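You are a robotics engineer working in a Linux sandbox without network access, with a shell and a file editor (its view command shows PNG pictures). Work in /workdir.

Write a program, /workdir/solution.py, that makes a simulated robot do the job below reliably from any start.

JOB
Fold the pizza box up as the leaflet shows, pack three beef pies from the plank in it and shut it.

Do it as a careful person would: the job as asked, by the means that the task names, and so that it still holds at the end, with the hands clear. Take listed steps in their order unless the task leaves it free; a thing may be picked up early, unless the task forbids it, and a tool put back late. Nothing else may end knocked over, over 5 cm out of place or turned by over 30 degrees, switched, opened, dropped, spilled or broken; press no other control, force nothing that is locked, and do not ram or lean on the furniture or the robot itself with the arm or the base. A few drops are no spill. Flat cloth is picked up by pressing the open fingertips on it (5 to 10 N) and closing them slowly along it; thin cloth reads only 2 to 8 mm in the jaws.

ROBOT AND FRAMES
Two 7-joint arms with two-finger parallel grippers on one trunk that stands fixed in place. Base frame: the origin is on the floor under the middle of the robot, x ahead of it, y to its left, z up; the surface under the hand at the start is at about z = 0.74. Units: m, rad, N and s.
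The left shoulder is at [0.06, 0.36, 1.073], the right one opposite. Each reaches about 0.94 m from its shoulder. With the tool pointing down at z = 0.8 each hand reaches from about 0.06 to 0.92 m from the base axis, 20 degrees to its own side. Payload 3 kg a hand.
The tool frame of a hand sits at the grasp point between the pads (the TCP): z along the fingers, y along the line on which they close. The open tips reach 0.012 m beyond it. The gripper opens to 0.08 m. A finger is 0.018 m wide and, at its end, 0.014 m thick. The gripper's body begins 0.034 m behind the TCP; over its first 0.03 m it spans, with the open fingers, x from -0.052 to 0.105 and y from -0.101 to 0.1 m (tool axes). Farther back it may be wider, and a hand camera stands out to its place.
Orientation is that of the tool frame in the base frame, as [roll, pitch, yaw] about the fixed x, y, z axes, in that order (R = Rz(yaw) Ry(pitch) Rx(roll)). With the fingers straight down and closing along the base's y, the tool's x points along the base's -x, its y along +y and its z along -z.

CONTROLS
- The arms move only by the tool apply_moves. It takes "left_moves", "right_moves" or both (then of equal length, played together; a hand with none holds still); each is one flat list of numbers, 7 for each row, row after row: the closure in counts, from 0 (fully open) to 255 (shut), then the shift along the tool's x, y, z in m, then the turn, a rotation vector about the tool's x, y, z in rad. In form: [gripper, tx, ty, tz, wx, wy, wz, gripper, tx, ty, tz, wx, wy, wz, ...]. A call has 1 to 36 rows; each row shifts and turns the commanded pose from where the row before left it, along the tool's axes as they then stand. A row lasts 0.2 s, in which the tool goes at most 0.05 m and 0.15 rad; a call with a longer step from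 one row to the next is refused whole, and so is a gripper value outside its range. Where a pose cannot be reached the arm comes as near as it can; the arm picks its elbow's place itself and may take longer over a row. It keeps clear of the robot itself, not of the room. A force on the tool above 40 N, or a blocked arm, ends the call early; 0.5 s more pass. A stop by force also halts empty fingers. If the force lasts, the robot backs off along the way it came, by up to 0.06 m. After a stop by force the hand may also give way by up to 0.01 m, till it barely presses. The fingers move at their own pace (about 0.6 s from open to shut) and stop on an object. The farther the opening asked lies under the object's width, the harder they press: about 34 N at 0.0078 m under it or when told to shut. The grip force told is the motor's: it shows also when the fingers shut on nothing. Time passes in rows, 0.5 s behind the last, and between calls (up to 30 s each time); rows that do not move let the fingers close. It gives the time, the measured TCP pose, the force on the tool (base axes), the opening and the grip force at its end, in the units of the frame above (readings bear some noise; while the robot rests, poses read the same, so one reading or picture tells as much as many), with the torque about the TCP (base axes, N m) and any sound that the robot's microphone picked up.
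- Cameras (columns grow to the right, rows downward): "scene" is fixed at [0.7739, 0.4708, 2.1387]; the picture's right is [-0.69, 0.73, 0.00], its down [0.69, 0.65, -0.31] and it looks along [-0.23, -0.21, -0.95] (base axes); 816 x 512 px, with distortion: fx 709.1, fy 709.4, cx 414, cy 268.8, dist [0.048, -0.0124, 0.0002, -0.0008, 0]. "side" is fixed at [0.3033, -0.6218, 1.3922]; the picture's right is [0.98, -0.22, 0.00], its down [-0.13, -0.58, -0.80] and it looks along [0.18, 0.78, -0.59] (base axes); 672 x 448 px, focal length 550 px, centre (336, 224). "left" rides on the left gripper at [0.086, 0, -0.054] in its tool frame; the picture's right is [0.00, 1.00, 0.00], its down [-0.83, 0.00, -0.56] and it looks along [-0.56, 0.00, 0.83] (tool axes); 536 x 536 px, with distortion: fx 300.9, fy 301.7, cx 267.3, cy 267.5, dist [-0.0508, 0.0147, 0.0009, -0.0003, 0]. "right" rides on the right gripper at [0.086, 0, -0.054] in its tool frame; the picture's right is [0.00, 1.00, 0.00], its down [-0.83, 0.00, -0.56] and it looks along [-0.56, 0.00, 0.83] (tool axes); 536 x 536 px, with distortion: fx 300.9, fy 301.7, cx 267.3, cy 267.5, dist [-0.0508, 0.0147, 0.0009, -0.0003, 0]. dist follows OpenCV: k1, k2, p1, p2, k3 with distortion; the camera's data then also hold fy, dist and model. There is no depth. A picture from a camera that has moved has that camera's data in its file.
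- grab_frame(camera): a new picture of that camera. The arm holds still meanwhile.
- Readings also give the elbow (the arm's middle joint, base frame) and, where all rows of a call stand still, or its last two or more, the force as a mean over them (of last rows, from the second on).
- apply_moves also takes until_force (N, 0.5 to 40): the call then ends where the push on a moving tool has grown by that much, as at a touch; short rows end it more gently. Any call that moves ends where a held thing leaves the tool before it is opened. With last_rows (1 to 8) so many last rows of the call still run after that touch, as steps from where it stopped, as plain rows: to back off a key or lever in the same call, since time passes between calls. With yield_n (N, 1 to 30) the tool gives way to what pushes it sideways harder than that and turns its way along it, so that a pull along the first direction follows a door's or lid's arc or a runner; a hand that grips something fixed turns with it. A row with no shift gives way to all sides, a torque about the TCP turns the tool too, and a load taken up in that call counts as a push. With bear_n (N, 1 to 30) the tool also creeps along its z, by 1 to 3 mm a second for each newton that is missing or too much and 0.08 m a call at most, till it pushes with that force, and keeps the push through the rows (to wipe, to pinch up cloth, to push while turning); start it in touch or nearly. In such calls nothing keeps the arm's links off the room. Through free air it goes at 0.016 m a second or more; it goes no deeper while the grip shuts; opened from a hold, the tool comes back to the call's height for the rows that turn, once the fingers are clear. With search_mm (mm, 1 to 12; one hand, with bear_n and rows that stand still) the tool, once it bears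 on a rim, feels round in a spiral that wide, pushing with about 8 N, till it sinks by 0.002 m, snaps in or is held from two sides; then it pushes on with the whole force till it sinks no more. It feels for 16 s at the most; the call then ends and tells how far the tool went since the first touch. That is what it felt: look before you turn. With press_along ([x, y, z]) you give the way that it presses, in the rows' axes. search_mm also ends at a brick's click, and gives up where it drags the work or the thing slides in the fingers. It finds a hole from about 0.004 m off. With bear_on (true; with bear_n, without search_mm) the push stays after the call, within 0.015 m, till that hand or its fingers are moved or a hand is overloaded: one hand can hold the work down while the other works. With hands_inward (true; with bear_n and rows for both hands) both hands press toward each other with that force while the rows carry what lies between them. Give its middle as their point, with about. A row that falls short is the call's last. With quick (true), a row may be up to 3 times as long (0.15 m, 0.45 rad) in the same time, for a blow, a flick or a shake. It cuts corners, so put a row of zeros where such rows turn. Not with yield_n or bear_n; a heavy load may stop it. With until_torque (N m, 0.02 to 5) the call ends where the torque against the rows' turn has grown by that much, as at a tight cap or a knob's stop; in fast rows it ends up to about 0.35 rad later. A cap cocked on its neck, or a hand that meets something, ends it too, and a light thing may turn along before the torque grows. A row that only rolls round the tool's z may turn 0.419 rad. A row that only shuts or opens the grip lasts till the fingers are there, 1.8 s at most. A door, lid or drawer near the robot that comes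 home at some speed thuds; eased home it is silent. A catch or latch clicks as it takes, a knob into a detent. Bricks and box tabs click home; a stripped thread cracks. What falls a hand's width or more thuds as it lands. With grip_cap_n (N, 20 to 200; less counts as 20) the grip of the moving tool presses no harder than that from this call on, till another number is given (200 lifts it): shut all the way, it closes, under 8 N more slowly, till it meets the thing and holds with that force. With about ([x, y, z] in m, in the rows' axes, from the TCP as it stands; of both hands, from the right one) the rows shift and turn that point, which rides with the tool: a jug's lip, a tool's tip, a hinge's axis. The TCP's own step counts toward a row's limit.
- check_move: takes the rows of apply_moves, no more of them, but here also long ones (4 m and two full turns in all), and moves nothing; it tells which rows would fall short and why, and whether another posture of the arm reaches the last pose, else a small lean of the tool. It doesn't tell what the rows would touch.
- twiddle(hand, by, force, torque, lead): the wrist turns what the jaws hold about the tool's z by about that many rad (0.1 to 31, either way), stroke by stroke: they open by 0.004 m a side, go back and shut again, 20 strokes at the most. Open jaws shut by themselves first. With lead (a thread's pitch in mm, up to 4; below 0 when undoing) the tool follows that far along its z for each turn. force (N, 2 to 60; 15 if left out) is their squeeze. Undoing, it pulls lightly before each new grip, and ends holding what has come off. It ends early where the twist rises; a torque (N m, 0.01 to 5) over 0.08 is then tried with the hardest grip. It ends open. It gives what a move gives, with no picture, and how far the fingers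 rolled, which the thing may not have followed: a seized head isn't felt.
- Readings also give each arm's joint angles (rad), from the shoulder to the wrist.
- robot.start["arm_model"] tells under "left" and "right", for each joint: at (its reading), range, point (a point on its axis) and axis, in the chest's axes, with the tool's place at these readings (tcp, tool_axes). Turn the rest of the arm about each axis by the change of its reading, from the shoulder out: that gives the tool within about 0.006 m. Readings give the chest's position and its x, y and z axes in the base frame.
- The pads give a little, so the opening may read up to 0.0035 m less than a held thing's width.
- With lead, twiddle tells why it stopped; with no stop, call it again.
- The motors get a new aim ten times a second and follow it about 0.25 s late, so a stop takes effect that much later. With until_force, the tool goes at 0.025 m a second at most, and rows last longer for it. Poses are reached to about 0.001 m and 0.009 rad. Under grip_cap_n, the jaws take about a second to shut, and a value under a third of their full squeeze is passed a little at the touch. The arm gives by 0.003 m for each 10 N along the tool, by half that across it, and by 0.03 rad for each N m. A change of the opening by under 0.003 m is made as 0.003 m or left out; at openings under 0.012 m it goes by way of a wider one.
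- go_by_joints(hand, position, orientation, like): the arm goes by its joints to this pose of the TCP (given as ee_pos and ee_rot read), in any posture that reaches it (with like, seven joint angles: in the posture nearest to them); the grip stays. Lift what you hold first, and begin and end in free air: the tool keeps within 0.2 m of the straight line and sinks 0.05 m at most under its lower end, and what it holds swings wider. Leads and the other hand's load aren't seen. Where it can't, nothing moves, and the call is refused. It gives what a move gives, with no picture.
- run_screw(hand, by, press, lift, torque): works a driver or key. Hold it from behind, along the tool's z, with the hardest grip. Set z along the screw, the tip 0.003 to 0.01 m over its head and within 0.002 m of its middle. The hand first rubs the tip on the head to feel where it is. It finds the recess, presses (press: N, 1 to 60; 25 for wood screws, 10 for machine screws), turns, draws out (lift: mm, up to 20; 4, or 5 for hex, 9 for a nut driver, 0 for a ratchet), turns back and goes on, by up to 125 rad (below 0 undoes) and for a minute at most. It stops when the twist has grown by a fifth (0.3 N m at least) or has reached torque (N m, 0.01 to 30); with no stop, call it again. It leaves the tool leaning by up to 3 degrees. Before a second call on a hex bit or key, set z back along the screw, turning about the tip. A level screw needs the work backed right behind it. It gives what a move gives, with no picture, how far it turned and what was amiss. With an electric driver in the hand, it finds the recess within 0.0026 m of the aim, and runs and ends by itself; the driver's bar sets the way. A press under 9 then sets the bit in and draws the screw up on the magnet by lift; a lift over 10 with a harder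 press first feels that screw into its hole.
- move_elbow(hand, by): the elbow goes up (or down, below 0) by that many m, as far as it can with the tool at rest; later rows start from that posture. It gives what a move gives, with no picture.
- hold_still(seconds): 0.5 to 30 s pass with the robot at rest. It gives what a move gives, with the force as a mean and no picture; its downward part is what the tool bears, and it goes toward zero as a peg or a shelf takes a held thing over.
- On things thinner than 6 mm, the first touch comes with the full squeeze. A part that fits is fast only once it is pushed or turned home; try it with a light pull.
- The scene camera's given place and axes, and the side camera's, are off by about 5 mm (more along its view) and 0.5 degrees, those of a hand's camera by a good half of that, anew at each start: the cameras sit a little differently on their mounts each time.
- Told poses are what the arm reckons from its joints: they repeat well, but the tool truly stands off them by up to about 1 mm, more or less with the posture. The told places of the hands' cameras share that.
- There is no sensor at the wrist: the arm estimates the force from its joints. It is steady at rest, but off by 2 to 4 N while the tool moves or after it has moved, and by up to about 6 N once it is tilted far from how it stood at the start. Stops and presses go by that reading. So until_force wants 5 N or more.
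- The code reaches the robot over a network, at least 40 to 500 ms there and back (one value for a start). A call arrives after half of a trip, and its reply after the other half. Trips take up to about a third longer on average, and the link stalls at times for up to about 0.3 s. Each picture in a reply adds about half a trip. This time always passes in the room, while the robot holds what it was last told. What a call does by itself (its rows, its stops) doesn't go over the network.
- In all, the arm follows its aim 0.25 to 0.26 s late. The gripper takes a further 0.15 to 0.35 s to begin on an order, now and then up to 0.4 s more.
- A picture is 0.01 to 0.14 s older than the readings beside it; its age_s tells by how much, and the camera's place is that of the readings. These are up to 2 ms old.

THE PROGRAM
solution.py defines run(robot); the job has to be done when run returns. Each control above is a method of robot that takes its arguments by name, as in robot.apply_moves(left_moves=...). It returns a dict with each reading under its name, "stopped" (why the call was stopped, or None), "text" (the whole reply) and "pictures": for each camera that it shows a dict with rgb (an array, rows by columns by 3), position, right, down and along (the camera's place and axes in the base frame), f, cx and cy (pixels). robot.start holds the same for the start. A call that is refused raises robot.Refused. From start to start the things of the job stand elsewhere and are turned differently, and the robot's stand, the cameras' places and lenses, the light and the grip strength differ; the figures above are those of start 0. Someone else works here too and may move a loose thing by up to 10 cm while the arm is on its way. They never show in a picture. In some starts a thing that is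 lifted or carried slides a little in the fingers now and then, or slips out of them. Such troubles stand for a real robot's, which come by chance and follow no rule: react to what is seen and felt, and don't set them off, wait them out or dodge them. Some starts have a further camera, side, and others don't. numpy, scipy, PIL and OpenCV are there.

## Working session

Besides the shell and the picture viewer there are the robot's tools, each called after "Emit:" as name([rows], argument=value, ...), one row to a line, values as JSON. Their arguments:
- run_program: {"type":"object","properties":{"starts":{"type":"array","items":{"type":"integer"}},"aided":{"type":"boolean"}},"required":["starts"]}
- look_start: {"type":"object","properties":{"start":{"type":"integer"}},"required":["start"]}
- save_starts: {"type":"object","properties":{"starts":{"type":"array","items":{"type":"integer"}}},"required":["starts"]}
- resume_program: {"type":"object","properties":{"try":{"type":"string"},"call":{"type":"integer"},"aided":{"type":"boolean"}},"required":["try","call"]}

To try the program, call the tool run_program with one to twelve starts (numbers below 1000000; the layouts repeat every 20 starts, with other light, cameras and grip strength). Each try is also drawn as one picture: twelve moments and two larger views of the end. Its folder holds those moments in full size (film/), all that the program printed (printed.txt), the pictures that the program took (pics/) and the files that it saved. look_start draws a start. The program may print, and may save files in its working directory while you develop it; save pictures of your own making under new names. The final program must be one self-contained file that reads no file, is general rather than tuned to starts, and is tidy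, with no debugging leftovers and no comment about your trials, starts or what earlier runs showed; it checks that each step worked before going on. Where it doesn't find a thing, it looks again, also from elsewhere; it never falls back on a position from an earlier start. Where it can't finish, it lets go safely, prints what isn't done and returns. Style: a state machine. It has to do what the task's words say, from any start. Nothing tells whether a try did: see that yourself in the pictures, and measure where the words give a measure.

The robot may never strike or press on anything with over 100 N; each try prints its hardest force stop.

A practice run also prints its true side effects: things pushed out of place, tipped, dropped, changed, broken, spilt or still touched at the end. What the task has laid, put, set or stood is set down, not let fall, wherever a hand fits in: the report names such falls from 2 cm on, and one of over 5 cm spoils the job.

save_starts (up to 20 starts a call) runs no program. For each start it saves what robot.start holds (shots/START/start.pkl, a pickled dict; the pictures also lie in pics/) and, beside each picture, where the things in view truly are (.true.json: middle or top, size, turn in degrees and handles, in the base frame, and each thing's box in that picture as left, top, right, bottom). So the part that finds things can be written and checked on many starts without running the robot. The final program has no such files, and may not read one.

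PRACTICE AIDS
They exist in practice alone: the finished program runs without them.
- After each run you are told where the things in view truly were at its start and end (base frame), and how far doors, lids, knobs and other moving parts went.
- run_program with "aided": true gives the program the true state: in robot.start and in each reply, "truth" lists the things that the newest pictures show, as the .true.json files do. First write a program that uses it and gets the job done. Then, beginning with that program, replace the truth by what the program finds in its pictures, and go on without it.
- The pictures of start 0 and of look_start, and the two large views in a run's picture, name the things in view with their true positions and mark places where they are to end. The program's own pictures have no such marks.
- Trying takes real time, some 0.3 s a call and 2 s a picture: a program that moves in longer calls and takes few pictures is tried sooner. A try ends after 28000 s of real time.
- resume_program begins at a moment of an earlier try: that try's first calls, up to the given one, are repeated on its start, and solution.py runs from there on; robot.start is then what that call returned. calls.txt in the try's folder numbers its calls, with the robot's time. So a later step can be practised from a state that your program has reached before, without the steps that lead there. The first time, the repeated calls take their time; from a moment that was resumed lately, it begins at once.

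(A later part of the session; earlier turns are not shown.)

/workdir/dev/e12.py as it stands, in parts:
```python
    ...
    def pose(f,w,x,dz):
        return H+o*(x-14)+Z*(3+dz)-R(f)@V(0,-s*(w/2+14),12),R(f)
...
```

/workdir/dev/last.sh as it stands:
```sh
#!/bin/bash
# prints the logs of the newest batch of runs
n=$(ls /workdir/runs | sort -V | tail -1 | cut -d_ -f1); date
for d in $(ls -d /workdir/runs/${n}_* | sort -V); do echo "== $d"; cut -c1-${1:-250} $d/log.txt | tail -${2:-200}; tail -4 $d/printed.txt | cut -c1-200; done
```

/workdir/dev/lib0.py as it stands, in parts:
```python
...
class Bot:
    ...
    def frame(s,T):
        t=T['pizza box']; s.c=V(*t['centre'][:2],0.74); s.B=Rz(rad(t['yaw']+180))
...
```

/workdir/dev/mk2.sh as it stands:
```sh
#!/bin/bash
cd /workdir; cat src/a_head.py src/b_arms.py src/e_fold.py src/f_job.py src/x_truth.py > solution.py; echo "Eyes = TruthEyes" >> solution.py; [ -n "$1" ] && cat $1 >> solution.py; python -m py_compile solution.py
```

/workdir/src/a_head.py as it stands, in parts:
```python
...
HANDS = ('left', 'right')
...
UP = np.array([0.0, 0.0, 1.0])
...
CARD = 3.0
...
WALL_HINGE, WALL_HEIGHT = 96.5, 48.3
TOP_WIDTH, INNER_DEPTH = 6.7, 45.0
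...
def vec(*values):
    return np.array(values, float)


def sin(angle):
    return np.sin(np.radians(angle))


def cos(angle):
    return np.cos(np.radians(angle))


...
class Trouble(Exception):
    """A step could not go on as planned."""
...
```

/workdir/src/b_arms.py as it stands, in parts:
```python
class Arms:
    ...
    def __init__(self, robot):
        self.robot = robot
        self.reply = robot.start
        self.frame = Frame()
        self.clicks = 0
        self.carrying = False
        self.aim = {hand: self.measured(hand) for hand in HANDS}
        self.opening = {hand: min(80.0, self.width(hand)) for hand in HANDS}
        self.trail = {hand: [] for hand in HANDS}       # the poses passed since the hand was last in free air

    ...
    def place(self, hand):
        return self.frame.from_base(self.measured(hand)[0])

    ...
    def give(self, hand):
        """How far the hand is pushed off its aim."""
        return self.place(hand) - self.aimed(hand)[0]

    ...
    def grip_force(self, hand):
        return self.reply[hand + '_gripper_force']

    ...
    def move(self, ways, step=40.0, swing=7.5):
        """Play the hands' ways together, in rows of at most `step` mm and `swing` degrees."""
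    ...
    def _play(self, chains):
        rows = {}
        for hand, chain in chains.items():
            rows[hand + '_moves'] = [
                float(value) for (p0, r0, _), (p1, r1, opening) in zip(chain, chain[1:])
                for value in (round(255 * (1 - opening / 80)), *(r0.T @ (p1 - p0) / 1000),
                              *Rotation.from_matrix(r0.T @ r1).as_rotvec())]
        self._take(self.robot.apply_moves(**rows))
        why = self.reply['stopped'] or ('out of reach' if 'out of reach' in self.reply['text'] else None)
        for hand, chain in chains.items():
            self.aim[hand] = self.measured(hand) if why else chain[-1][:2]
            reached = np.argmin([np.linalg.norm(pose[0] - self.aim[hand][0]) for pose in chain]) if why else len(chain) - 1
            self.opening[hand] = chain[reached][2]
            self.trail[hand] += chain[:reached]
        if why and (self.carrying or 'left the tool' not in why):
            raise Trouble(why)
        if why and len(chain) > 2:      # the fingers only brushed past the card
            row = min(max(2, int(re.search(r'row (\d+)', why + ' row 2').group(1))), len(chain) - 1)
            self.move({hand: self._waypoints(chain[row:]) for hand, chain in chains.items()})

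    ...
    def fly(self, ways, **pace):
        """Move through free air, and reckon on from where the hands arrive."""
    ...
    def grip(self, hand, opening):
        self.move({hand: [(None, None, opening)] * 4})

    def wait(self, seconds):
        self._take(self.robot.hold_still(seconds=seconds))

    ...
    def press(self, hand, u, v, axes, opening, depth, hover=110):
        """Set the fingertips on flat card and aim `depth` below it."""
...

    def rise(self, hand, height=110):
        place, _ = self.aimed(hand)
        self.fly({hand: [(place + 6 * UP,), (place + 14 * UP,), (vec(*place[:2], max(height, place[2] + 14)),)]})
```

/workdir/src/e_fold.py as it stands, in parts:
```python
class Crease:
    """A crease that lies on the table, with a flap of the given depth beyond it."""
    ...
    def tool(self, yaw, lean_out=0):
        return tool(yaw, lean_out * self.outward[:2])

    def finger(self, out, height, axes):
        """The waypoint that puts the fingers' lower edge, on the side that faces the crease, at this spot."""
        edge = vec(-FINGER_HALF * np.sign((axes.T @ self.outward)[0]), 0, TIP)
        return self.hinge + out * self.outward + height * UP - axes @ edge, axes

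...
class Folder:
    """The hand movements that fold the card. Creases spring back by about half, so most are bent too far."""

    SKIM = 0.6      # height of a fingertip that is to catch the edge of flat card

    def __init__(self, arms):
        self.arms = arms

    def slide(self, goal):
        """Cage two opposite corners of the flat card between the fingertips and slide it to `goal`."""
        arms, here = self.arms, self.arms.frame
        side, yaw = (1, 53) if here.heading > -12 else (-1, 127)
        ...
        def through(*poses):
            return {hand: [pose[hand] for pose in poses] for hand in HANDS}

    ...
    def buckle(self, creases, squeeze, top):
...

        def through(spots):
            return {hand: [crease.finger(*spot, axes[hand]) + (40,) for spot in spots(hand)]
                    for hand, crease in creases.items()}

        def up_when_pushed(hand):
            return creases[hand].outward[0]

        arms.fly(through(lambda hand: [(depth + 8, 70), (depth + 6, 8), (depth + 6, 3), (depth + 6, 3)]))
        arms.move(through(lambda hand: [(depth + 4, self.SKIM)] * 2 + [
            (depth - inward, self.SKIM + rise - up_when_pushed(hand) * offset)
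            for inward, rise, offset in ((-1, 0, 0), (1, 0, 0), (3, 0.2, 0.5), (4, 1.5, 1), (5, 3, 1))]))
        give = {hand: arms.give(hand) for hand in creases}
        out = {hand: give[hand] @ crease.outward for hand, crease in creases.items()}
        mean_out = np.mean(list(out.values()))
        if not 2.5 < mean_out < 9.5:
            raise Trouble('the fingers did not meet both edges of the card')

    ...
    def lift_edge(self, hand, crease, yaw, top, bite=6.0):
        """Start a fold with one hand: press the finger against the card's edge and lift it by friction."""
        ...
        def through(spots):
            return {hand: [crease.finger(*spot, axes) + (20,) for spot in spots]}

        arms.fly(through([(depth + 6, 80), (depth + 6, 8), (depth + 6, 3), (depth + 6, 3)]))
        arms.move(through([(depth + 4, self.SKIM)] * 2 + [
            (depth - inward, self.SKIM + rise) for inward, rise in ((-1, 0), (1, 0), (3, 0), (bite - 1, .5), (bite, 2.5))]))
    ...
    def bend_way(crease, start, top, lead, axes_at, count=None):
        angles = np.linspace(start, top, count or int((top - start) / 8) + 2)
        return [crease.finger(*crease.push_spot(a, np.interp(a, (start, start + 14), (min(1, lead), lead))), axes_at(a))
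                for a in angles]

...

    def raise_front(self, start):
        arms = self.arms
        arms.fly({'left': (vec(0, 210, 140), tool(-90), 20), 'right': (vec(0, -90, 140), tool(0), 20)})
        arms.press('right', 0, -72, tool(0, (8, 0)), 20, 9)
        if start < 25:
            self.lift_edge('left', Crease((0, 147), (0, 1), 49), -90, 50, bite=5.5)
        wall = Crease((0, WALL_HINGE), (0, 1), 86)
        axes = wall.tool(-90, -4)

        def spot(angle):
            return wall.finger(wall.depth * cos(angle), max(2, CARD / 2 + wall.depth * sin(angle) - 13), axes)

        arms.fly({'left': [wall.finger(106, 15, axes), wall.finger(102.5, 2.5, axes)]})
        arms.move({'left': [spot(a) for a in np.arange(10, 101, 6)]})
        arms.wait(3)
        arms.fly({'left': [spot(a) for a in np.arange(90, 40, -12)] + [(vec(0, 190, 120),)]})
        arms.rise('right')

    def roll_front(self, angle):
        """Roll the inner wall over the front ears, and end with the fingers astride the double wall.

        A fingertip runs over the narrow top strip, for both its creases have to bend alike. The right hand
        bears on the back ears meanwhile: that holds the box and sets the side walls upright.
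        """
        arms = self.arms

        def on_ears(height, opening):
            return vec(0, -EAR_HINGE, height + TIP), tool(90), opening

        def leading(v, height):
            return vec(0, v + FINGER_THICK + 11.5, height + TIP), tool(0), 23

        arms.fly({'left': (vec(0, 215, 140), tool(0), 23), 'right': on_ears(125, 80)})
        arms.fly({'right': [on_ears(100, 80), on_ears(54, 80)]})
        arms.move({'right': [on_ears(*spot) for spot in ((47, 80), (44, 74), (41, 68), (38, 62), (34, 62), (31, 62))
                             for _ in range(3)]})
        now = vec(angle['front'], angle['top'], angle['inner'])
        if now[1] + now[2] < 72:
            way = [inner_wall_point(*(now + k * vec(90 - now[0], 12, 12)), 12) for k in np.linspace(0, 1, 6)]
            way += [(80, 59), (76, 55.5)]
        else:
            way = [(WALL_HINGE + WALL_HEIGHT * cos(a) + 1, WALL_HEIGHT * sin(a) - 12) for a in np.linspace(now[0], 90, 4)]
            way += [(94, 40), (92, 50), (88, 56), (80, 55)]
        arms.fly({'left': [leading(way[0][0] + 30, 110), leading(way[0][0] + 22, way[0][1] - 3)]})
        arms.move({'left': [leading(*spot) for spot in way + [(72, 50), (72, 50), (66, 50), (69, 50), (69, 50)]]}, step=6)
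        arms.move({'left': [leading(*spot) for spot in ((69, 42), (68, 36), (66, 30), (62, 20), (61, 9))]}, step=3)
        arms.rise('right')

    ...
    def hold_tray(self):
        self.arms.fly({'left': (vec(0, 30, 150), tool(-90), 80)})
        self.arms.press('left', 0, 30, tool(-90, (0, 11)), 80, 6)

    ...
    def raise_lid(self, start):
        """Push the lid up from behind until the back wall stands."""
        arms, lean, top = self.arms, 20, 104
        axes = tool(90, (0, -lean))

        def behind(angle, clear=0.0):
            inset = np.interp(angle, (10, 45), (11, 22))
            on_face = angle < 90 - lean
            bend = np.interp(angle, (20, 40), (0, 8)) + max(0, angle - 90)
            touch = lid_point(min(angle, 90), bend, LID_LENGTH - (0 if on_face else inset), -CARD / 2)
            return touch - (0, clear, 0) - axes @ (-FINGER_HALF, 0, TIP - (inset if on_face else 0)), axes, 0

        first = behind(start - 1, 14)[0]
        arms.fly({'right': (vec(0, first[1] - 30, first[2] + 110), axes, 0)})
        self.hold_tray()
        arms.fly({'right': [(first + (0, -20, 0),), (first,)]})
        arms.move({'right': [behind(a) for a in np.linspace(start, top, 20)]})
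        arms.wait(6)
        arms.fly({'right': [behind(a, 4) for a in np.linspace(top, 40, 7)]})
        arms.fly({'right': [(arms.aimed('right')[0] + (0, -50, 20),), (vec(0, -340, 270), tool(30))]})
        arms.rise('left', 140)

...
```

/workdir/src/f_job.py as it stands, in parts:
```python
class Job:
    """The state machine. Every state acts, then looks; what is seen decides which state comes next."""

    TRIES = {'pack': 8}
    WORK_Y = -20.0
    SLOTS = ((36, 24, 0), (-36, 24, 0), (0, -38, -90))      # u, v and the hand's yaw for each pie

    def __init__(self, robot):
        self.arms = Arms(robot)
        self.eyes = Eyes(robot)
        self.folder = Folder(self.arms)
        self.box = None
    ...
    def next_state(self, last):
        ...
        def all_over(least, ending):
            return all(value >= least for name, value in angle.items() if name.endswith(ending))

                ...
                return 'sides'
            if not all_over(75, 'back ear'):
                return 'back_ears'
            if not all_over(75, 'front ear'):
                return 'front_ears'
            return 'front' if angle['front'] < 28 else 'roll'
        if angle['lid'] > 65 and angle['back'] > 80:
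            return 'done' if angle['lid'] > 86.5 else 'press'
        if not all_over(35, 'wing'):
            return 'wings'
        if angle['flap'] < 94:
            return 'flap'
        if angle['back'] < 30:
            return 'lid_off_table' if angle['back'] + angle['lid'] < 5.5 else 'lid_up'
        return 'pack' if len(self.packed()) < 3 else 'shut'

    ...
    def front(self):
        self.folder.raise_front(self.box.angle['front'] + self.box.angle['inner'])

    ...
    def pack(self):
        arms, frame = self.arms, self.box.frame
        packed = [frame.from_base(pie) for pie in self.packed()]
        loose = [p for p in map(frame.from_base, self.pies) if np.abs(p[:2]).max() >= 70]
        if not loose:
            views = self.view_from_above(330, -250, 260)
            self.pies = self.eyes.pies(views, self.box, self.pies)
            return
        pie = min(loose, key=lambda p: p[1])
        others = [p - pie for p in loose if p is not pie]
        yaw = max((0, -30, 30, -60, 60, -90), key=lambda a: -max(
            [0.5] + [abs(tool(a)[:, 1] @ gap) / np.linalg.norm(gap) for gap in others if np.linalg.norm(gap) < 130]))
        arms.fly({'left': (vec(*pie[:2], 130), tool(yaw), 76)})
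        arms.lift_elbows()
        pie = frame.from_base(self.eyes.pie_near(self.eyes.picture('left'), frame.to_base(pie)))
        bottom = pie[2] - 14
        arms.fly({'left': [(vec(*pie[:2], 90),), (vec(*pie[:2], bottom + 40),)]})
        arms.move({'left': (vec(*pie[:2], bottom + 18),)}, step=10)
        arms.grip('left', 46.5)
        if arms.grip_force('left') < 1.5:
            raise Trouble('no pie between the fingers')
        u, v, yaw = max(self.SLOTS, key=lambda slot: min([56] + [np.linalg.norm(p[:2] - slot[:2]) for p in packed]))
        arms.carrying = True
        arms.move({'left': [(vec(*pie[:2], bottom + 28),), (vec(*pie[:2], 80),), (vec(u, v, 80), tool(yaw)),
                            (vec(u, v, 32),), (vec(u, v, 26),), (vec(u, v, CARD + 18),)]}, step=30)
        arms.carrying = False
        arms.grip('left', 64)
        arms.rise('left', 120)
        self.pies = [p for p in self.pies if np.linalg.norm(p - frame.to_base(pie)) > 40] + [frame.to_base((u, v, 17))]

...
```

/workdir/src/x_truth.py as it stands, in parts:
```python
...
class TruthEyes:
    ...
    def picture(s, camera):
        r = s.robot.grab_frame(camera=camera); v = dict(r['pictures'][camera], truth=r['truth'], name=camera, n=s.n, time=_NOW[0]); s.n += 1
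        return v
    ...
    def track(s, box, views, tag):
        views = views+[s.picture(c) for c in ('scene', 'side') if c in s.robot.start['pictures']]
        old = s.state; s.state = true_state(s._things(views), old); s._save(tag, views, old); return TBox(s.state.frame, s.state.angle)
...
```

```bash
cd /workdir; python - <<'EOF'
s=open('src/b_arms.py').read()
s=s.replace('''    def rise(self, hand''','''    def feel_table(self, poses):
        """Touch the table at waypoints that are reckoned to lie on it; tells how much higher each hand finds it."""
        self.fly({hand: [(place + height * UP, *rest) for height in (70, 8, 3, 3)] for hand, (place, *rest) in poses.items()})
        self.move({hand: [(pose[0] - 2.5 * UP,)] * 2 for hand, pose in poses.items()}, step=3)
        level = {hand: self.give(hand)[2] - 2.5 for hand in poses}
        if max(map(abs, level.values())) > 1.8:
            raise Trouble('a finger did not come down on the bare table')
        return level

    def rise(self, hand''')
s=s.replace("        self.carrying = False\n","")
s=s.replace("if why and (self.carrying or 'left the tool' not in why):","if why and 'left the tool' not in why:")
s=s.replace("# the fingers only brushed past the card","# a light touch sets this stop off too; the eyes tell what is held")
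open('src/b_arms.py','w').write(s)

s=open('src/e_fold.py').read()
s=s.replace("SKIM = 0.6 ","SKIM = 0.8 ")
s=s.replace('''            return {hand: [crease.finger(*spot, axes[hand]) + (40,) for spot in spots(hand)]
                    for hand, crease in creases.items()}
''','''            return {hand: [crease.finger(out, height + level[hand], axes[hand]) for out, height in spots(hand)]
                    for hand, crease in creases.items()}
''')
s=s.replace('''        arms.fly(through(lambda hand: [(depth + 8, 70), (depth + 6, 8), (depth + 6, 3), (depth + 6, 3)]))
        arms.move(through(lambda hand: [(depth + 4, self.SKIM)] * 2 + [''','''        level = arms.feel_table({hand: crease.finger(depth + 5, 0, axes[hand]) + (40,) for hand, crease in creases.items()})
        arms.move(through(lambda hand: [(depth + 5, self.SKIM + 0.4)] * 2 + [''')
s=s.replace('''            return {hand: [crease.finger(*spot, axes) + (20,) for spot in spots]}

        arms.fly(through([(depth + 6, 80), (depth + 6, 8), (depth + 6, 3), (depth + 6, 3)]))
        arms.move(through([(depth + 4, self.SKIM)] * 2 + [''','''            return {hand: [crease.finger(out, height + level[hand], axes) for out, height in spots]}

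        level = arms.feel_table({hand: crease.finger(depth + 5, 0, axes) + (20,)})
        arms.move(through([(depth + 5, self.SKIM + 0.4)] * 2 + [''')
a=s.index("    def raise_front("); b=s.index("    def roll_front(")
s=s[:a]+'''    def raise_front(self, angle):
        """Curl the front panels up, from their free edge inward."""
        arms = self.arms
        arms.fly({'left': (vec(0, 210, 140), tool(-90), 20), 'right': (vec(0, -90, 140), tool(0), 20)})
        arms.press('right', 0, -72, tool(0, (8, 0)), 20, 9)
        wall = Crease((0, WALL_HINGE), (0, 1), 86)
        inner = Crease((0, WALL_HINGE + WALL_HEIGHT + TOP_WIDTH), (0, 1), INNER_DEPTH)
        axes, start = wall.tool(-90, -4), angle['front'] + angle['top'] + angle['inner']
        if start < 9:
            self.lift_edge('left', Crease((0, 147), (0, 1), 49), -90, 50, bite=5.5)

        def spot(angle):
            return wall.finger(wall.depth * cos(angle), CARD / 2 + wall.depth * sin(angle) - 13, axes)

        arms.fly({'left': [wall.finger(106, 15, axes), wall.finger(102.5, 2.5, axes)]})
        arms.move({'left': self.bend_way(inner, np.clip(start, 12, 30), 55, 3, lambda a: axes)
                   + [spot(a) for a in np.arange(34, 101, 6)]})
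        arms.wait(3)
        arms.fly({'left': [spot(a) for a in np.arange(90, 40, -12)] + [(vec(0, 190, 120),)]})
        arms.rise('right')

'''+s[b:]
s=s.replace('''        self.arms.fly({'left': (vec(0, 30, 150), tool(-90), 80)})
        self.arms.press('left', 0, 30, tool(-90, (0, 11)), 80, 6)''','''        self.arms.fly({'left': (vec(0, 36, 150), tool(-90), 80)})
        self.arms.press('left', 0, 36, tool(-90, (0, 11)), 80, 6)''')
s=s.replace("arms, lean, top = self.arms, 20, 104","arms, lean, top = self.arms, 20, 97")
open('src/e_fold.py','w').write(s)

s=open('src/f_job.py').read()
s=s.replace("self.folder.raise_front(self.box.angle['front'] + self.box.angle['inner'])","self.folder.raise_front(self.box.angle)")
s=s.replace('''        if not all_over(35, 'wing'):
            return 'wings'
        if angle['flap'] < 94:
            return 'flap'
        if angle['back'] < 30:
            return 'lid_off_table' if angle['back'] + angle['lid'] < 5.5 else 'lid_up'
''','''        if angle['back'] + angle['lid'] < 5.5:
            return 'wings' if not all_over(35, 'wing') else 'flap' if angle['flap'] < 94 else 'lid_off_table'
        if angle['back'] < 28:
            return 'lid_up'
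''')
s=s.replace("        arms.carrying = True\n","").replace("        arms.carrying = False\n","")
s=s.replace('''        arms.grip('left', 46.5)
        if arms.grip_force('left') < 1.5:
            raise Trouble('no pie between the fingers')
''','''        arms.grip('left', 50)
''')
s=s.replace("TRIES = {'pack': 8}","TRIES = {'pack': 8, 'front': 5}")
open('src/f_job.py','w').write(s)
EOF
cat > dev/res.py <<'EOF'
def _find(self):
    arms = self.arms
    self.box = self.eyes.track(None, [self.eyes.picture(h) for h in HANDS], 'resume'); arms.frame = self.box.frame
    if self.box.angle['front'] > 85: self.clicks_before_roll = -2
    self.work_x = self.box.frame.origin[0]
    for h in HANDS:
        if arms.place(h)[2] < 100: arms.rise(h, 150)
Job.find = _find
EOF
dev/mk2.sh; sed -n '/def close/,/^def [a-b,d-z]/p' dev/lib4.py | head -70
```

```text
(no output)
```

Emit:
run_program(starts=[15,4,8], aided=true)

```text
start 15: the program ran to its end; ended at 483 s after 277 calls; force stops 1, the hardest at 40 N; side effects: none; picture: runs/070_start15/film.png
truly, at the start (base frame, m): pizza box middle [0.387, 0.09, 0.741], turned -175.0 degrees; beef pie middle [0.513, 0.53, 0.766], turned -144.0 degrees; pizza box inside top [0.388, 0.088, 0.743], turned -175.0 degrees; beef pie middle [0.378, 0.388, 0.766], turned 136.0 degrees; beef pie middle [0.436, 0.467, 0.766], turned 176.0 degrees; plank middle [0.441, 0.463, 0.746], turned -44.0 degrees; pizza box left side middle [0.503, 0.101, 0.741], turned to 0.0 degrees (shut 90.0, open 0.0); pizza box left back ear middle [0.513, -0.019, 0.741], turned to 0.0 degrees (shut 90.0, open 0.0); pizza box left front ear middle [0.491, 0.222, 0.741], turned to -0.0 degrees (shut 90.0, open 0.0); pizza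 box back wall middle [0.398, -0.03, 0.741], turned to -0.0 degrees (shut 90.0, open 0.0); pizza box front wall middle [0.376, 0.21, 0.741], turned to -0.0 degrees (shut 90.0, open 0.0); pizza box wall top middle [0.374, 0.238, 0.741], turned to -0.0 degrees (shut 90.0, open 0.0); pizza box inner wall middle [0.371, 0.264, 0.741], turned to 0.0 degrees (shut 90.0, open 0.0); box leaflet middle [0.692, -0.086, 0.873], turned -95.0 degrees; pizza box right side middle [0.272, 0.079, 0.741], turned to 0.0 degrees (shut 90.0, open 0.0); pizza box left lid wing middle [0.515, -0.139, 0.741], turned to 0.0 degrees (shut 90.0, open 0.0)
truly, at the end (base frame, m): pizza box middle [0.417, 0.15, 0.741], turned -179.0 degrees; beef pie middle [0.453, 0.176, 0.757], turned 107.0 degrees; beef pie middle [0.382, 0.174, 0.757], turned 147.0 degrees; pizza box left lid wing middle [0.502, 0.119, 0.806], turned to 97.3 degrees (shut 90.0, open 0.0); pizza box right lid wing middle [0.333, 0.117, 0.806], turned to 97.3 degrees (shut 90.0, open 0.0); pizza box left side middle [0.509, 0.151, 0.766], turned to 88.6 degrees (shut 90.0, open 0.0); pizza box lid flap middle [0.417, 0.193, 0.843], turned to 101.8 degrees (shut 90.0, open 0.0); pizza box right side middle [0.325, 0.149, 0.766], turned to 88.6 degrees (shut 90.0, open 0.0); pizza box left back ear middle [0.506, 0.085, 0.766], turned to 172.0 degrees (shut 90.0, open 0.0); pizza box left front ear middle [0.479, 0.244, 0.766], turned to 89.7 degrees (shut 90.0, open 0.0); pizza box lid middle [0.418, 0.106, 0.821], turned to 100.4 degrees (shut 90.0, open 0.0); pizza box right back ear middle [0.33, 0.082, 0.766], turned to 172.0 degrees (shut 90.0, open 0.0); pizza box right front ear middle [0.353, 0.243, 0.766], turned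 to 89.7 degrees (shut 90.0, open 0.0); pizza box wall top middle [0.416, 0.244, 0.79], turned to 79.6 degrees (shut 90.0, open 0.0); pizza box inner wall middle [0.416, 0.24, 0.767], turned to 99.4 degrees (shut 90.0, open 0.0); pizza box front wall middle [0.416, 0.247, 0.766], turned to 89.5 degrees (shut 90.0, open 0.0)
truly, parts that move: pizza box left side turns from 90 (shut) to 0 (open) degrees: 0 at the start, 0 to 137.4 on the way, 88.6 at the end; pizza box left back ear turns from 90 (shut) to 0 (open) degrees: 0 at the start, -4.3 to 172 on the way, 172 at the end; pizza box left front ear turns from 90 (shut) to 0 (open) degrees: -0 at the start, -4.2 to 156.2 on the way, 89.7 at the end; pizza box back wall turns from 90 (shut) to 0 (open) degrees: -0 at the start, -0.7 to 52.9 on the way, 52.9 at the end; pizza box front wall turns from 90 (shut) to 0 (open) degrees: -0 at the start, -0 to 90.7 on the way, 89.5 at the end; pizza box wall top turns from 90 (shut) to 0 (open) degrees: -0 at the start, -0.2 to 89.7 on the way, 79.6 at the end; pizza box inner wall turns from 90 (shut) to 0 (open) degrees: 0 at the start, 0 to 108.3 on the way, 99.4 at the end; pizza box right side turns from 90 (shut) to 0 (open) degrees: 0 at the start, 0 to 137.1 on the way, 88.6 at the end
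flap: stopped in row 3 (right hand): the force on the tool passed its limit at 40 N (the readings are from after the stop); the commanded pose is now the measured one
shut: out of reach
shut: out of reach

start 4: the program crashed; ended at 483 s after 263 calls; force stops 1, the hardest at 40 N; side effects: none; picture: runs/070_start4/film.png
truly, at the start (base frame, m): pizza box middle [0.448, 0.072, 0.741], turned 180.0 degrees; beef pie middle [0.466, 0.363, 0.766], turned -23.0 degrees; pizza box inside top [0.448, 0.07, 0.743], turned 180.0 degrees; beef pie middle [0.656, 0.318, 0.766], turned -103.0 degrees; beef pie middle [0.558, 0.329, 0.766], turned -63.0 degrees; box leaflet middle [0.73, -0.061, 0.873], turned -86.0 degrees; pizza box left back ear middle [0.562, -0.049, 0.741], turned to 0.0 degrees (shut 90.0, open 0.0); pizza box left side middle [0.563, 0.071, 0.741], turned to 0.0 degrees (shut 90.0, open 0.0); pizza box back wall middle [0.447, -0.049, 0.741], turned to -0.0 degrees (shut 90.0, open 0.0); pizza box left lid wing middle [0.552, -0.168, 0.741], turned to 0.0 degrees (shut 90.0, open 0.0); pizza box left front ear middle [0.564, 0.193, 0.741], turned to -0.0 degrees (shut 90.0, open 0.0); pizza box lid middle [0.446, -0.164, 0.741], turned to 0.0 degrees (shut 90.0, open 0.0); pizza box front wall middle [0.449, 0.193, 0.741], turned to -0.0 degrees (shut 90.0, open 0.0); plank middle [0.56, 0.335, 0.746], turned 77.0 degrees; pizza box wall top middle [0.449, 0.22, 0.741], turned to -0.0 degrees (shut 90.0, open 0.0); pizza box inner wall middle [0.449, 0.247, 0.741], turned to 0.0 degrees (shut 90.0, open 0.0)
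truly, at the end (base frame, m): pizza box middle [0.444, 0.06, 0.741], turned -179.0 degrees; beef pie middle [0.478, 0.083, 0.757], turned -104.0 degrees; pizza box inside top [0.444, 0.058, 0.743], turned -179.0 degrees; beef pie middle [0.407, 0.083, 0.757], turned -68.0 degrees; beef pie middle [0.444, 0.021, 0.757], turned -113.0 degrees; pizza box left lid wing middle [0.528, 0.035, 0.792], turned to 100.3 degrees (shut 90.0, open 0.0); pizza box lid middle [0.445, 0.025, 0.809], turned to 105.6 degrees (shut 90.0, open 0.0); pizza box left back ear middle [0.534, -0.005, 0.766], turned to 172.0 degrees (shut 90.0, open 0.0); pizza box lid flap middle [0.443, 0.114, 0.816], turned to 101.9 degrees (shut 90.0, open 0.0); pizza box wall top middle [0.442, 0.153, 0.79], turned to 79.8 degrees (shut 90.0, open 0.0); pizza box left side middle [0.536, 0.062, 0.766], turned to 88.6 degrees (shut 90.0, open 0.0); pizza box back wall middle [0.446, -0.05, 0.762], turned to 57.2 degrees (shut 90.0, open 0.0); pizza box front wall middle [0.442, 0.157, 0.766], turned to 89.5 degrees (shut 90.0, open 0.0); pizza box inner wall middle [0.442, 0.149, 0.767], turned to 99.2 degrees (shut 90.0, open 0.0); box leaflet middle [0.73, -0.061, 0.873], turned -86.0 degrees; pizza box right lid wing middle [0.361, 0.032, 0.792], turned to 100.4 degrees (shut 90.0, open 0.0)
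truly, parts that move: pizza box left back ear turns from 90 (shut) to 0 (open) degrees: 0 at the start, -8.5 to 172 on the way, 172 at the end; pizza box left side turns from 90 (shut) to 0 (open) degrees: 0 at the start, 0 to 140 on the way, 88.6 at the end; pizza box back wall turns from 90 (shut) to 0 (open) degrees: -0 at the start, -0.6 to 57.2 on the way, 57.2 at the end; pizza box left lid wing turns from 90 (shut) to 0 (open) degrees: 0 at the start, 0 to 100.5 on the way, 100.3 at the end; pizza box left front ear turns from 90 (shut) to 0 (open) degrees: -0 at the start, -8.2 to 156.8 on the way, 89.9 at the end; pizza box lid turns from 90 (shut) to 0 (open) degrees: 0 at the start, -1.9 to 105.6 on the way, 105.6 at the end; pizza box front wall turns from 90 (shut) to 0 (open) degrees: -0 at the start, -0.1 to 90.7 on the way, 89.5 at the end; pizza box wall top turns from 90 (shut) to 0 (open) degrees: -0 at the start, -0.2 to 89.9 on the way, 79.8 at the end
front: stopped in row 4 (left hand): the force on the tool passed its limit at 40 N (the readings are from after the stop); the commanded pose is now the measured one
pack: stopped in row 6 (left hand): the arm was blocked; the commanded pose is now the measured one
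letting go: stopped in row 3 (left hand): the arm was blocked (forearm on something outside); the commanded pose is now the measured one
Traceback (most recent call last):
  File "solution.py", line 937, in run
    try: _run0(robot)
         ~~~~~^^^^^^^
  File "solution.py", line 850, in run
    Job(robot).run()
    ~~~~~~~~~~~~~~^^
  File "solution.py", line 670, in run
    state = self.next_state(state)
  File "solution.py", line 676, in next_state
    self.look(last)
    ~~~~~~~~~^^^^^^
  File "solution.py", line 712, in look
    views = self.view_from_above(height=300 if high else 230)
  File "solution.py", line 705, in view_from_above
    arms.fly({hand: [(vec(*arms.aimed(hand)[0][:2], max(height - 60, arms.aimed(hand)[0][2])),), goal[hand]]
    ~~~~~~~~^^^^^^^^^^^^^^^^^^^^^^^^^^^^^^^^^^^^^^^^^^^^^^^^^^^^^^^^^^^^^^^^^^^^^^^^^^^^^^^^^^^^^^^^^^^^^^^^
  File "solution.py", line 168, in fly
    self.move(ways, **pace)
    ~~~~~~~~~^^^^^^^^^^^^^^
  File "solution.py", line 140, in move
    self._play({hand: chain[first:first + 37] for hand, chain in poses.items()})
    ~~~~~~~~~~^^^^^^^^^^^^^^^^^^^^^^^^^^^^^^^^^^^^^^^^^^^^^^^^^^^^^^^^^^^^^^^^^^
  File "solution.py", line 921, in _play
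    try: _play0(s, chains)
         ~~~~~~^^^^^^^^^^^
  File "solution.py", line 157, in _play
    raise Trouble(why)
<run_path>.Trouble: stopped in row 3 (left hand): the arm was blocked; the commanded pose is now the measured one

start 8: the program crashed; ended at 236 s after 142 calls; force stops 2, the hardest at 40 N; side effects: none; picture: runs/070_start8/film.png
truly, at the start (base frame, m): pizza box middle [0.439, 0.03, 0.741], turned -164.0 degrees; beef pie middle [0.529, 0.37, 0.766], turned 69.0 degrees; pizza box inside top [0.44, 0.028, 0.743], turned -164.0 degrees; beef pie middle [0.566, 0.279, 0.766], turned 109.0 degrees; beef pie middle [0.472, 0.45, 0.766], turned 29.0 degrees; plank middle [0.524, 0.367, 0.746], turned -151.0 degrees; pizza box back wall middle [0.472, -0.086, 0.741], turned to -0.0 degrees (shut 90.0, open 0.0); pizza box left back ear middle [0.583, -0.054, 0.741], turned to 0.0 degrees (shut 90.0, open 0.0); pizza box inner wall middle [0.391, 0.198, 0.741], turned to 0.0 degrees (shut 90.0, open 0.0); pizza box left side middle [0.55, 0.062, 0.741], turned to 0.0 degrees (shut 90.0, open 0.0); pizza box right back ear middle [0.361, -0.117, 0.741], turned to 0.0 degrees (shut 90.0, open 0.0); pizza box wall top middle [0.399, 0.173, 0.741], turned to -0.0 degrees (shut 90.0, open 0.0); pizza box lid middle [0.504, -0.197, 0.741], turned to 0.0 degrees (shut 90.0, open 0.0); pizza box right side middle [0.328, -0.002, 0.741], turned to 0.0 degrees (shut 90.0, open 0.0); pizza box left lid wing middle [0.606, -0.172, 0.741], turned to 0.0 degrees (shut 90.0, open 0.0); pizza box left front ear middle [0.517, 0.179, 0.741], turned to -0.0 degrees (shut 90.0, open 0.0)
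truly, at the end (base frame, m): pizza box middle [0.437, -0.017, 0.742], turned 180.0 degrees; beef pie middle [0.529, 0.37, 0.766], turned 69.0 degrees; pizza box inside top [0.437, -0.019, 0.743], turned 180.0 degrees; beef pie middle [0.566, 0.279, 0.766], turned 109.0 degrees; beef pie middle [0.472, 0.45, 0.766], turned 29.0 degrees; pizza box left lid wing middle [0.542, -0.257, 0.742], turned to 0.2 degrees (shut 90.0, open 0.0); pizza box right lid wing middle [0.331, -0.257, 0.742], turned to 0.2 degrees (shut 90.0, open 0.0); pizza box right back ear middle [0.372, -0.11, 0.766], turned to 90.4 degrees (shut 90.0, open 0.0); pizza box lid middle [0.437, -0.254, 0.741], turned to 0.2 degrees (shut 90.0, open 0.0); pizza box left back ear middle [0.502, -0.111, 0.766], turned to 90.4 degrees (shut 90.0, open 0.0); pizza box back wall middle [0.437, -0.138, 0.742], turned to -0.2 degrees (shut 90.0, open 0.0); pizza box lid flap middle [0.436, -0.365, 0.742], turned to 0.3 degrees (shut 90.0, open 0.0); pizza box right side middle [0.345, -0.017, 0.766], turned to 88.8 degrees (shut 90.0, open 0.0); pizza box left side middle [0.529, -0.018, 0.766], turned to 88.8 degrees (shut 90.0, open 0.0); pizza box right front ear middle [0.374, 0.076, 0.766], turned to 89.6 degrees (shut 90.0, open 0.0); pizza box wall top middle [0.437, 0.076, 0.79], turned to 79.4 degrees (shut 90.0, open 0.0)
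truly, parts that move: pizza box back wall turns from 90 (shut) to 0 (open) degrees: -0 at the start, -0.6 to 0.8 on the way, -0.2 at the end; pizza box left back ear turns from 90 (shut) to 0 (open) degrees: 0 at the start, -3.9 to 156.9 on the way, 90.4 at the end; pizza box inner wall turns from 90 (shut) to 0 (open) degrees: 0 at the start, 0 to 108.9 on the way, 99.6 at the end; pizza box left side turns from 90 (shut) to 0 (open) degrees: 0 at the start, 0 to 137.1 on the way, 88.8 at the end; pizza box right back ear turns from 90 (shut) to 0 (open) degrees: 0 at the start, -2.7 to 157.1 on the way, 90.4 at the end; pizza box wall top turns from 90 (shut) to 0 (open) degrees: -0 at the start, -0.1 to 86.6 on the way, 79.4 at the end; pizza box lid turns from 90 (shut) to 0 (open) degrees: 0 at the start, -0.3 to 0.2 on the way, 0.2 at the end; pizza box right side turns from 90 (shut) to 0 (open) degrees: 0 at the start, 0 to 136.3 on the way, 88.8 at the end
sides: stopped in row 3 (right hand): the force on the tool passed its limit at 40 N (the readings are from after the stop); the commanded pose is now the measured one
wings: stopped in row 3 (right hand): the force on the tool passed its limit at 40 N (the readings are from after the stop); the commanded pose is now the measured one
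letting go: out of reach
Traceback (most recent call last):
  File "solution.py", line 937, in run
    try: _run0(robot)
         ~~~~~^^^^^^^
  File "solution.py", line 850, in run
    Job(robot).run()
    ~~~~~~~~~~~~~~^^
  File "solution.py", line 670, in run
    state = self.next_state(state)
  File "solution.py", line 676, in next_state
    self.look(last)
    ~~~~~~~~~^^^^^^
  File "solution.py", line 712, in look
    views = self.view_from_above(height=300 if high else 230)
  File "solution.py", line 705, in view_from_above
    arms.fly({hand: [(vec(*arms.aimed(hand)[0][:2], max(height - 60, arms.aimed(hand)[0][2])),), goal[hand]]
    ~~~~~~~~^^^^^^^^^^^^^^^^^^^^^^^^^^^^^^^^^^^^^^^^^^^^^^^^^^^^^^^^^^^^^^^^^^^^^^^^^^^^^^^^^^^^^^^^^^^^^^^^
  File "solution.py", line 168, in fly
    self.move(ways, **pace)
    ~~~~~~~~~^^^^^^^^^^^^^^
  File "solution.py", line 140, in move
    self._play({hand: chain[first:first + 37] for hand, chain in poses.items()})
    ~~~~~~~~~~^^^^^^^^^^^^^^^^^^^^^^^^^^^^^^^^^^^^^^^^^^^^^^^^^^^^^^^^^^^^^^^^^^
  File "solution.py", line 921, in _play
    try: _play0(s, chains)
         ~~~~~~^^^^^^^^^^^
  File "solution.py", line 157, in _play
    raise Trouble(why)
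<run_path>.Trouble: stopped in row 5 (left hand): the arm was blocked (arm near the other arm); the commanded pose is now the measured one
```

```bash
cd /workdir; dev/last.sh 200
```

```text
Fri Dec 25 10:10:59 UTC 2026
== /workdir/runs/070_start4
first         t=2 box 448 72 -0.4 
calib         t=17 box 448 72 -0.4 
find          t=20 box 448 72 -0.4 
feel          t=23 box 448 72 -0.4 
place         t=42 box 435 -19 -0.0 
sides         t=75 box 438 -19 0.1 fS=82 nS=77 fFe=-1
back_ears     t=116 box 439 -19 0.0 fS=76 nS=72 fBe=91 nBe=91
front_ears    t=157 box 439 -18 0.1 fFe=91 nFe=91
STOP 169 feel_table/lift_edge l[-0 210 13] e[0 0 0] F[3 -1 1] w20 elb 36 -57 
    stopped in row 4 (left hand): the force on the tool passed its limit at 40 N (the readings are from after the 
  TROUBLE stopped in row 4 (left hand): the force on the tool passed its limit at 40 N (th
front         t=178 box 440 -18 -0.0 
front         t=211 box 441 -17 0.3 front=38 top=1 inner=35
  NOTE t=248 heard: click, click
roll          t=256 box 440 -17 0.2 fS=89 nS=89 front=90 top=80 inner=99
wings         t=282 box 441 -16 -0.2 fW=42 nW=43
flap          t=322 box 444 -16 -0.6 flap=102
lid_off_table t=355 box 444 -16 -0.7 back=12 lid=-2 flap=100
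  NOTE t=372 the left forearm leant on something, up to 21 N
  NOTE t=381 the left forearm leant on something, up to 15 N
lid_up        t=390 box 445 -16 1.0 back=32 lid=8 nW=33 flap=102
pie           t=394 box 445 -16 1.0 
pack          t=411 box 445 -16 0.9 
pie           t=415 box 445 -16 0.9 
pack          t=430 box 445 -16 0.9 
STOP 433 pack l[-4 217 221] e[0 0 0] F[0 -1 -1] w76 elb 90 36 
    stopped in row 6 (left hand): the arm was blocked; the commanded pose is now the measured one the left forearm leant on something, up to 15 N
  TROUBLE stopped in row 6 (left hand): the arm was blocked; the commanded pose is now the
STOP 435 rise/<lambda> l[-6 215 226] e[0 0 0] F[0 -0 -1] w76 elb 78 36 
    stopped in row 3 (left hand): the arm was blocked (forearm on something outside); the commanded pose is now th the left forearm leant on something, up to 54 N
pack          t=438 box 445 -16 0.9 
pie           t=442 box 445 -16 0.9 
pack          t=460 box 445 -16 0.9 
STOP 483 view_from_above/look l[-92 248 222] e[0 0 0] F[0 -1 0] w80 r[91 -10 225] e[0 0 0] F[1 -1 1] w80 elb 33 -19 
    stopped in row 3 (left hand): the arm was blocked; the commanded pose is now the measured one the left forearm leant on something, up to 61 N
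         ~~~~~~^^^^^^^^^^^
  File "solution.py", line 157, in _play
    raise Trouble(why)
<run_path>.Trouble: stopped in row 3 (left hand): the arm was blocked; the commanded pose is now the measured one
== /workdir/runs/070_start8
first         t=2 box 439 30 15.8 
calib         t=14 box 439 30 15.8 
find          t=17 box 439 30 15.8 
feel          t=19 box 439 30 15.8 
place         t=35 box 435 -20 -0.1 
STOP 41 feel_table/buckle l[152 0 13] e[0 0 0] F[-1 -0 0] w40 r[-151 -0 13] e[0 0 0] F[2 1 1] w40 elb 41 -19 
    stopped in row 3 (right hand): the force on the tool passed its limit at 40 N (the readings are from after the
  TROUBLE stopped in row 3 (right hand): the force on the tool passed its limit at 40 N (t
sides         t=48 box 435 -20 -0.1 
sides         t=79 box 436 -19 0.1 fS=81 nS=80 fFe=-1
back_ears     t=117 box 436 -20 -0.0 fS=74 nS=74 fBe=91 nBe=91
front_ears    t=155 box 437 -19 -0.1 fS=76 nS=76 fFe=90 nFe=91
front         t=186 box 438 -19 0.1 front=37 top=4 inner=34
  NOTE t=212 heard: click, click
roll          t=220 box 437 -17 -0.1 fS=89 nS=89 nFe=90 front=90 top=79 inner=100
STOP 226 feel_table/buckle l[-138 -240 13] e[0 0 0] F[-1 1 0] w40 r[137 -240 13] e[0 0 0] F[-0 0 1] w40 elb 101 -17 
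    stopped in row 3 (right hand): the force on the tool passed its limit at 40 N (the readings are from after the
  TROUBLE stopped in row 3 (right hand): the force on the tool passed its limit at 40 N (t
STOP 229 rise/<lambda> l[-138 -240 99] e[0 0 0] F[-2 0 -0] w40 elb 98 -17 
     left hand out of reach, approached as far as the arm can: row 4 (row 4: the arm would meet the other arm; short by 0.01 m and 0.0 rad)
STOP 236 view_from_above/look l[-127 -205 177] e[0 0 0] F[-3 0 -1] w80 r[119 -241 178] e[0 0 0] F[1 -0 1] w80 elb -142 100 
    stopped in row 5 (left hand): the arm was blocked (arm near the other arm); the commanded pose is now the meas left hand out of reach, approached as far as the arm can: row 4 (row 4: the arm would
         ~~~~~~^^^^^^^^^^^
  File "solution.py", line 157, in _play
    raise Trouble(why)
<run_path>.Trouble: stopped in row 5 (left hand): the arm was blocked (arm near the other arm); the commanded pose is now the measured one
== /workdir/runs/070_start15
first         t=2 box 387 90 5.2 
calib         t=15 box 387 90 5.2 
find          t=18 box 387 90 5.2 
feel          t=21 box 387 90 5.2 
place         t=38 box 408 -19 -0.1 
sides         t=69 box 409 -19 0.0 fS=81 nS=81 fFe=-1
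back_ears     t=110 box 409 -19 0.1 fS=73 nS=74 fBe=91 nBe=91
front_ears    t=149 box 410 -19 0.0 fS=76 nS=77 fFe=90 nFe=91
front         t=181 box 411 -19 0.4 front=37 top=1 inner=34
  NOTE t=209 heard: click, click
roll          t=216 box 411 -18 0.6 fS=89 nS=89 nFe=90 front=90 top=80 inner=99
wings         t=242 box 412 -17 0.4 fW=47 nW=44
STOP 252 feel_table/lift_edge r[-0 -379 13] e[0 0 0] F[-0 0 1] w20 elb -6 33 
    stopped in row 3 (right hand): the force on the tool passed its limit at 40 N (the readings are from after the
  TROUBLE stopped in row 3 (right hand): the force on the tool passed its limit at 40 N (t
flap          t=261 box 413 -18 0.6 
flap          t=299 box 414 -17 0.4 flap=102
lid_off_table t=330 box 415 -17 0.3 back=12 lid=-2 flap=99
lid_up        t=362 box 416 -17 0.6 back=37 lid=6 flap=102
pie           t=366 box 416 -17 0.6 
pack          t=382 box 416 -17 0.6 
pie           t=386 box 416 -17 0.6 
pack          t=402 box 416 -17 0.6 
pie           t=406 box 416 -17 0.6 
pack          t=424 box 416 -17 0.6 
shut          t=447 box 416 69 0.8 fBe=172 nBe=172 back=51 lid=106 fW=98 nW=98
STOP 464 shut_lid/shut l[-115 117 71] e[0 0 0] F[2 1 -0] w0 r[127 116 69] e[0 0 0] F[-1 0 0] w0 elb -56 -42 
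     left hand out of reach, approached as far as the arm can: row 5 (row 5: joint 3, 4 at its end (1 is at the shoulder); short by 0.012 m and 0.0 rad)
  TROUBLE out of reach
shut          t=472 box 417 150 0.8 back=53 lid=100
STOP 480 shut_lid/shut l[-149 22 177] e[0 0 0] F[1 2 -1] w0 r[149 20 155] e[0 0 0] F[-2 -1 0] w0 elb -295 -47 
     left hand out of reach, approached as far as the arm can: row 3 (row 3: joint 2, 4 at its end (1 is at the shoulder); short by 0.022 m and 0.052 rad)
  TROUBLE out of reach
flap: stopped in row 3 (right hand): the force on the tool passed its limit at 40 N (the readings are from after the stop); the commanded pose is now the measured one
shut: out of reach
shut: out of reach
```

View /workdir/runs/070_start4/film.png

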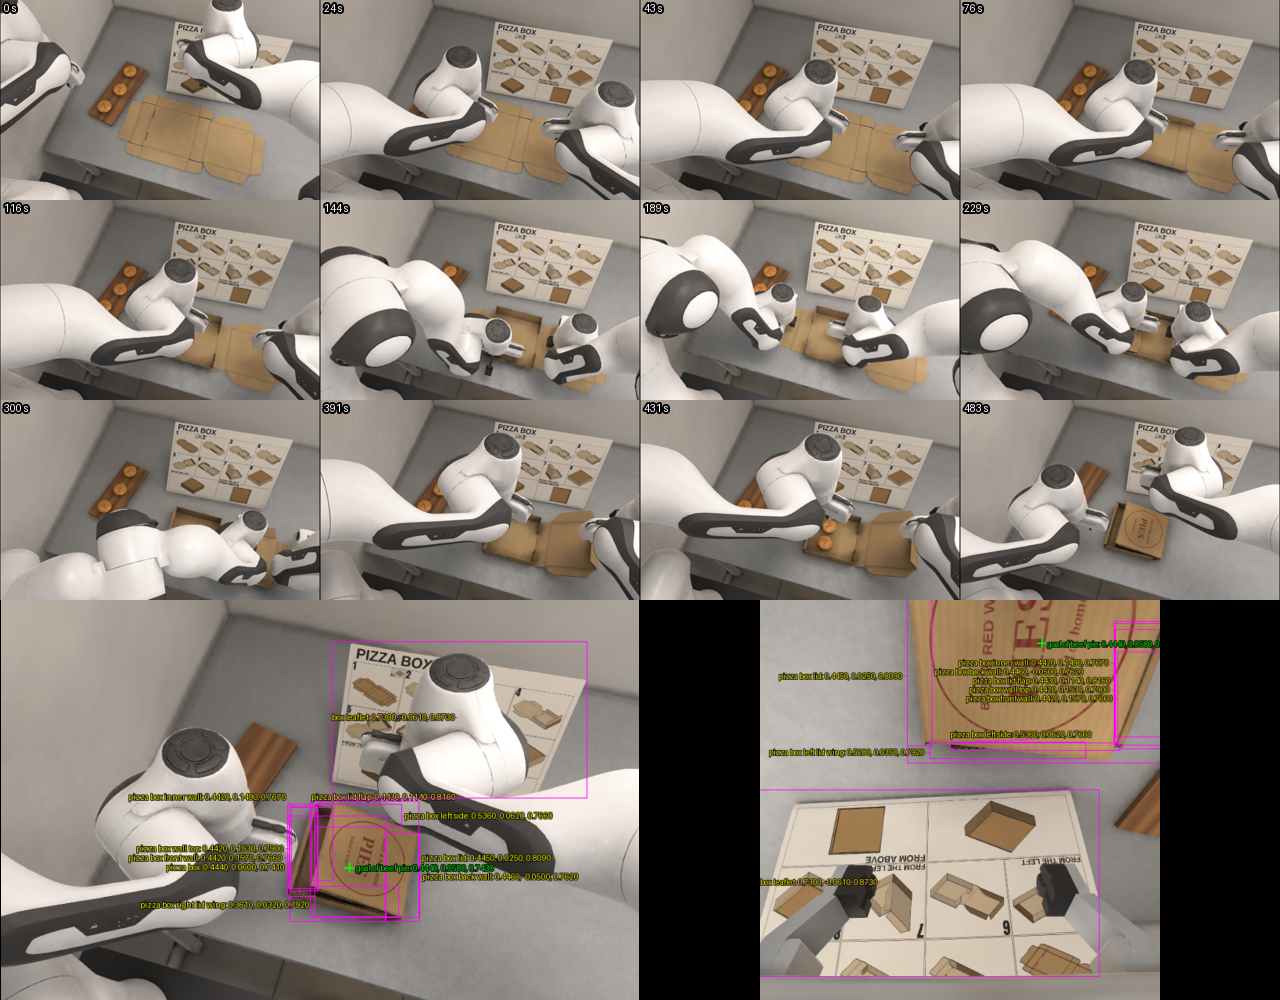

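```bash
cd /workdir; grep -n "raise_lid\|^4[23][0-9]\|STOP 4[38]\|^4[678]" runs/070_start4/trace.txt | cut -c1-190 | tail -32
```

```text
16:46 line_up/fold_sides l[150 19 120] e[0.2 -0.9 -0.1] F[2 1 0] w80 r[-150 -21 119] e[-0 -0.6 -1.1] F[0 1 1] w80 elb 26 0 
17:48 feel_table/buckle l[152 0 16] e[0.7 0.2 0.4] F[2 0 1] w40 r[-150 1 17] e[1.3 0.6 0.7] F[2 -0 0] w40 elb 21 -33 
124:359 raise_lid/lid_up r[ 0 -379 145] e[0.1 -0.4 -0.1] F[2 0 -0] w0 elb 20 -19 
125:362 hold_tray/raise_lid l[-0 36 150] e[-0.2 0.3 0.4] F[0 0 0] w80 elb -27 -19 
128:367 raise_lid/lid_up r[-0 -348 35] e[-0.3 -0.2 -0.1] F[1 -2 -0] w0 elb -29 34 
129:372 raise_lid/lid_up r[1 -74 215] e[1.5 -5.1 0.9] F[7 -19 2] w0 elb -32 -3 flap=146 lid=24 nW=29
130:381 raise_lid/lid_up r[ 0 -265 157] e[0.2 1.3 0.3] F[0 -2 1] w0 elb -30 -16 flap=102 lid=10 nW=33
131:384 raise_lid/lid_up r[ 0 -340 270] e[0.2 0 -0.4] F[2 1 0] w0 elb -30 6 back=32
132:386 rise/raise_lid l[0 36 140] e[0.3 -0.5 -0.2] F[2 -1 1] w80 elb -21 6 
146:420 grip/pack l[119 344 31] e[0.3 0.4 0.7] F[1 1 -0] w50 elb -86 36 
147:425 pack l[-36 24 22] e[0.4 0.5 0.6] F[0 -0 -0] w51 elb -73 36 
148:427 grip/pack l[-36 24 22] e[0.4 0.5 0.6] F[0 -0 0] w64 elb -73 36 
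149:428 rise/pack l[-36 25 120] e[-0.4 1.1 0.1] F[2 -1 -1] w64 elb -49 36 
150:430 view_from_above/look l[-30 80 300] e[0.3 0.3 0.3] F[0 -2 -2] w80 r[-30 -250 300] e[0 -0.5 0.5] F[-0 0 0] w80 elb 62 36 
151:STOP 433 pack l[-4 217 221] e[0 0 0] F[0 -1 -1] w76 elb 90 36 
152:STOP 435 rise/<lambda> l[-6 215 226] e[0 0 0] F[0 -0 -1] w76 elb 78 36 
153:437 rise/<lambda> r[-30 -250 315] e[-0.4 0.3 0.5] F[1 -1 -1] w80 elb 79 37 
154:438 view_from_above/look l[-31 80 300] e[-0.6 0.4 -0.4] F[0 0 -0] w80 r[-29 -250 300] e[0.6 -0.2 0.1] F[1 1 0] w80 elb 51 36 
163:460 view_from_above/look l[-30 79 300] e[0.3 -1.1 -0.4] F[1 -0 -1] w80 r[-30 -250 300] e[-0.4 0.1 -0.4] F[2 0 1] w80 elb 37 36 
164:464 line_up/shut_lid l[-150 -216 260] e[-0.5 0.6 0.1] F[1 1 -1] w80 r[150 -257 261] e[0.1 -0.5 0.7] F[-0 -1 -0] w80 elb -22 -4 
165:466 shut_lid/shut l[-140 -248 138] e[0.6 0.6 -0.1] F[1 1 0] w0 r[137 -245 142] e[0.6 -0.3 0.3] F[2 1 1] w0 elb -36 -21 
166:469 shut_lid/shut l[-98 -238 152] e[-3.3 -1.1 0.5] F[-8 -2 1] w0 r[97 -237 152] e[2 0.2 0.5] F[9 1 -1] w0 elb -35 -17 fW=95 nW=96
167:476 shut_lid/shut l[-95 117 70] e[0.1 0.1 0.5] F[0 -1 0] w0 r[95 118 69] e[0.6 0.6 -0.3] F[2 -1 2] w0 elb -18 -58 fW=100 nW=100 fBe=172 nBe=172
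168:478 shut_lid/shut l[-127 117 70] e[-0.8 -0 0.7] F[1 -2 -0] w0 r[127 117 69] e[0.2 0.1 -0.3] F[-1 0 0] w0 elb -14 -53 
169:481 fall_out/shut_lid l[-91 247 190] e[-0.1 -0.5 0 ] F[0 -1 -1] w0 r[91 -12 189] e[-0.2 1.4 -0.8] F[0 0 -0] w0 elb 40 -24 lid=106 back=57
170:STOP 483 view_from_above/look l[-92 248 222] e[0 0 0] F[0 -1 0] w80 r[91 -10 225] e[0 0 0] F[1 -1 1] w80 elb 33 -19 
```

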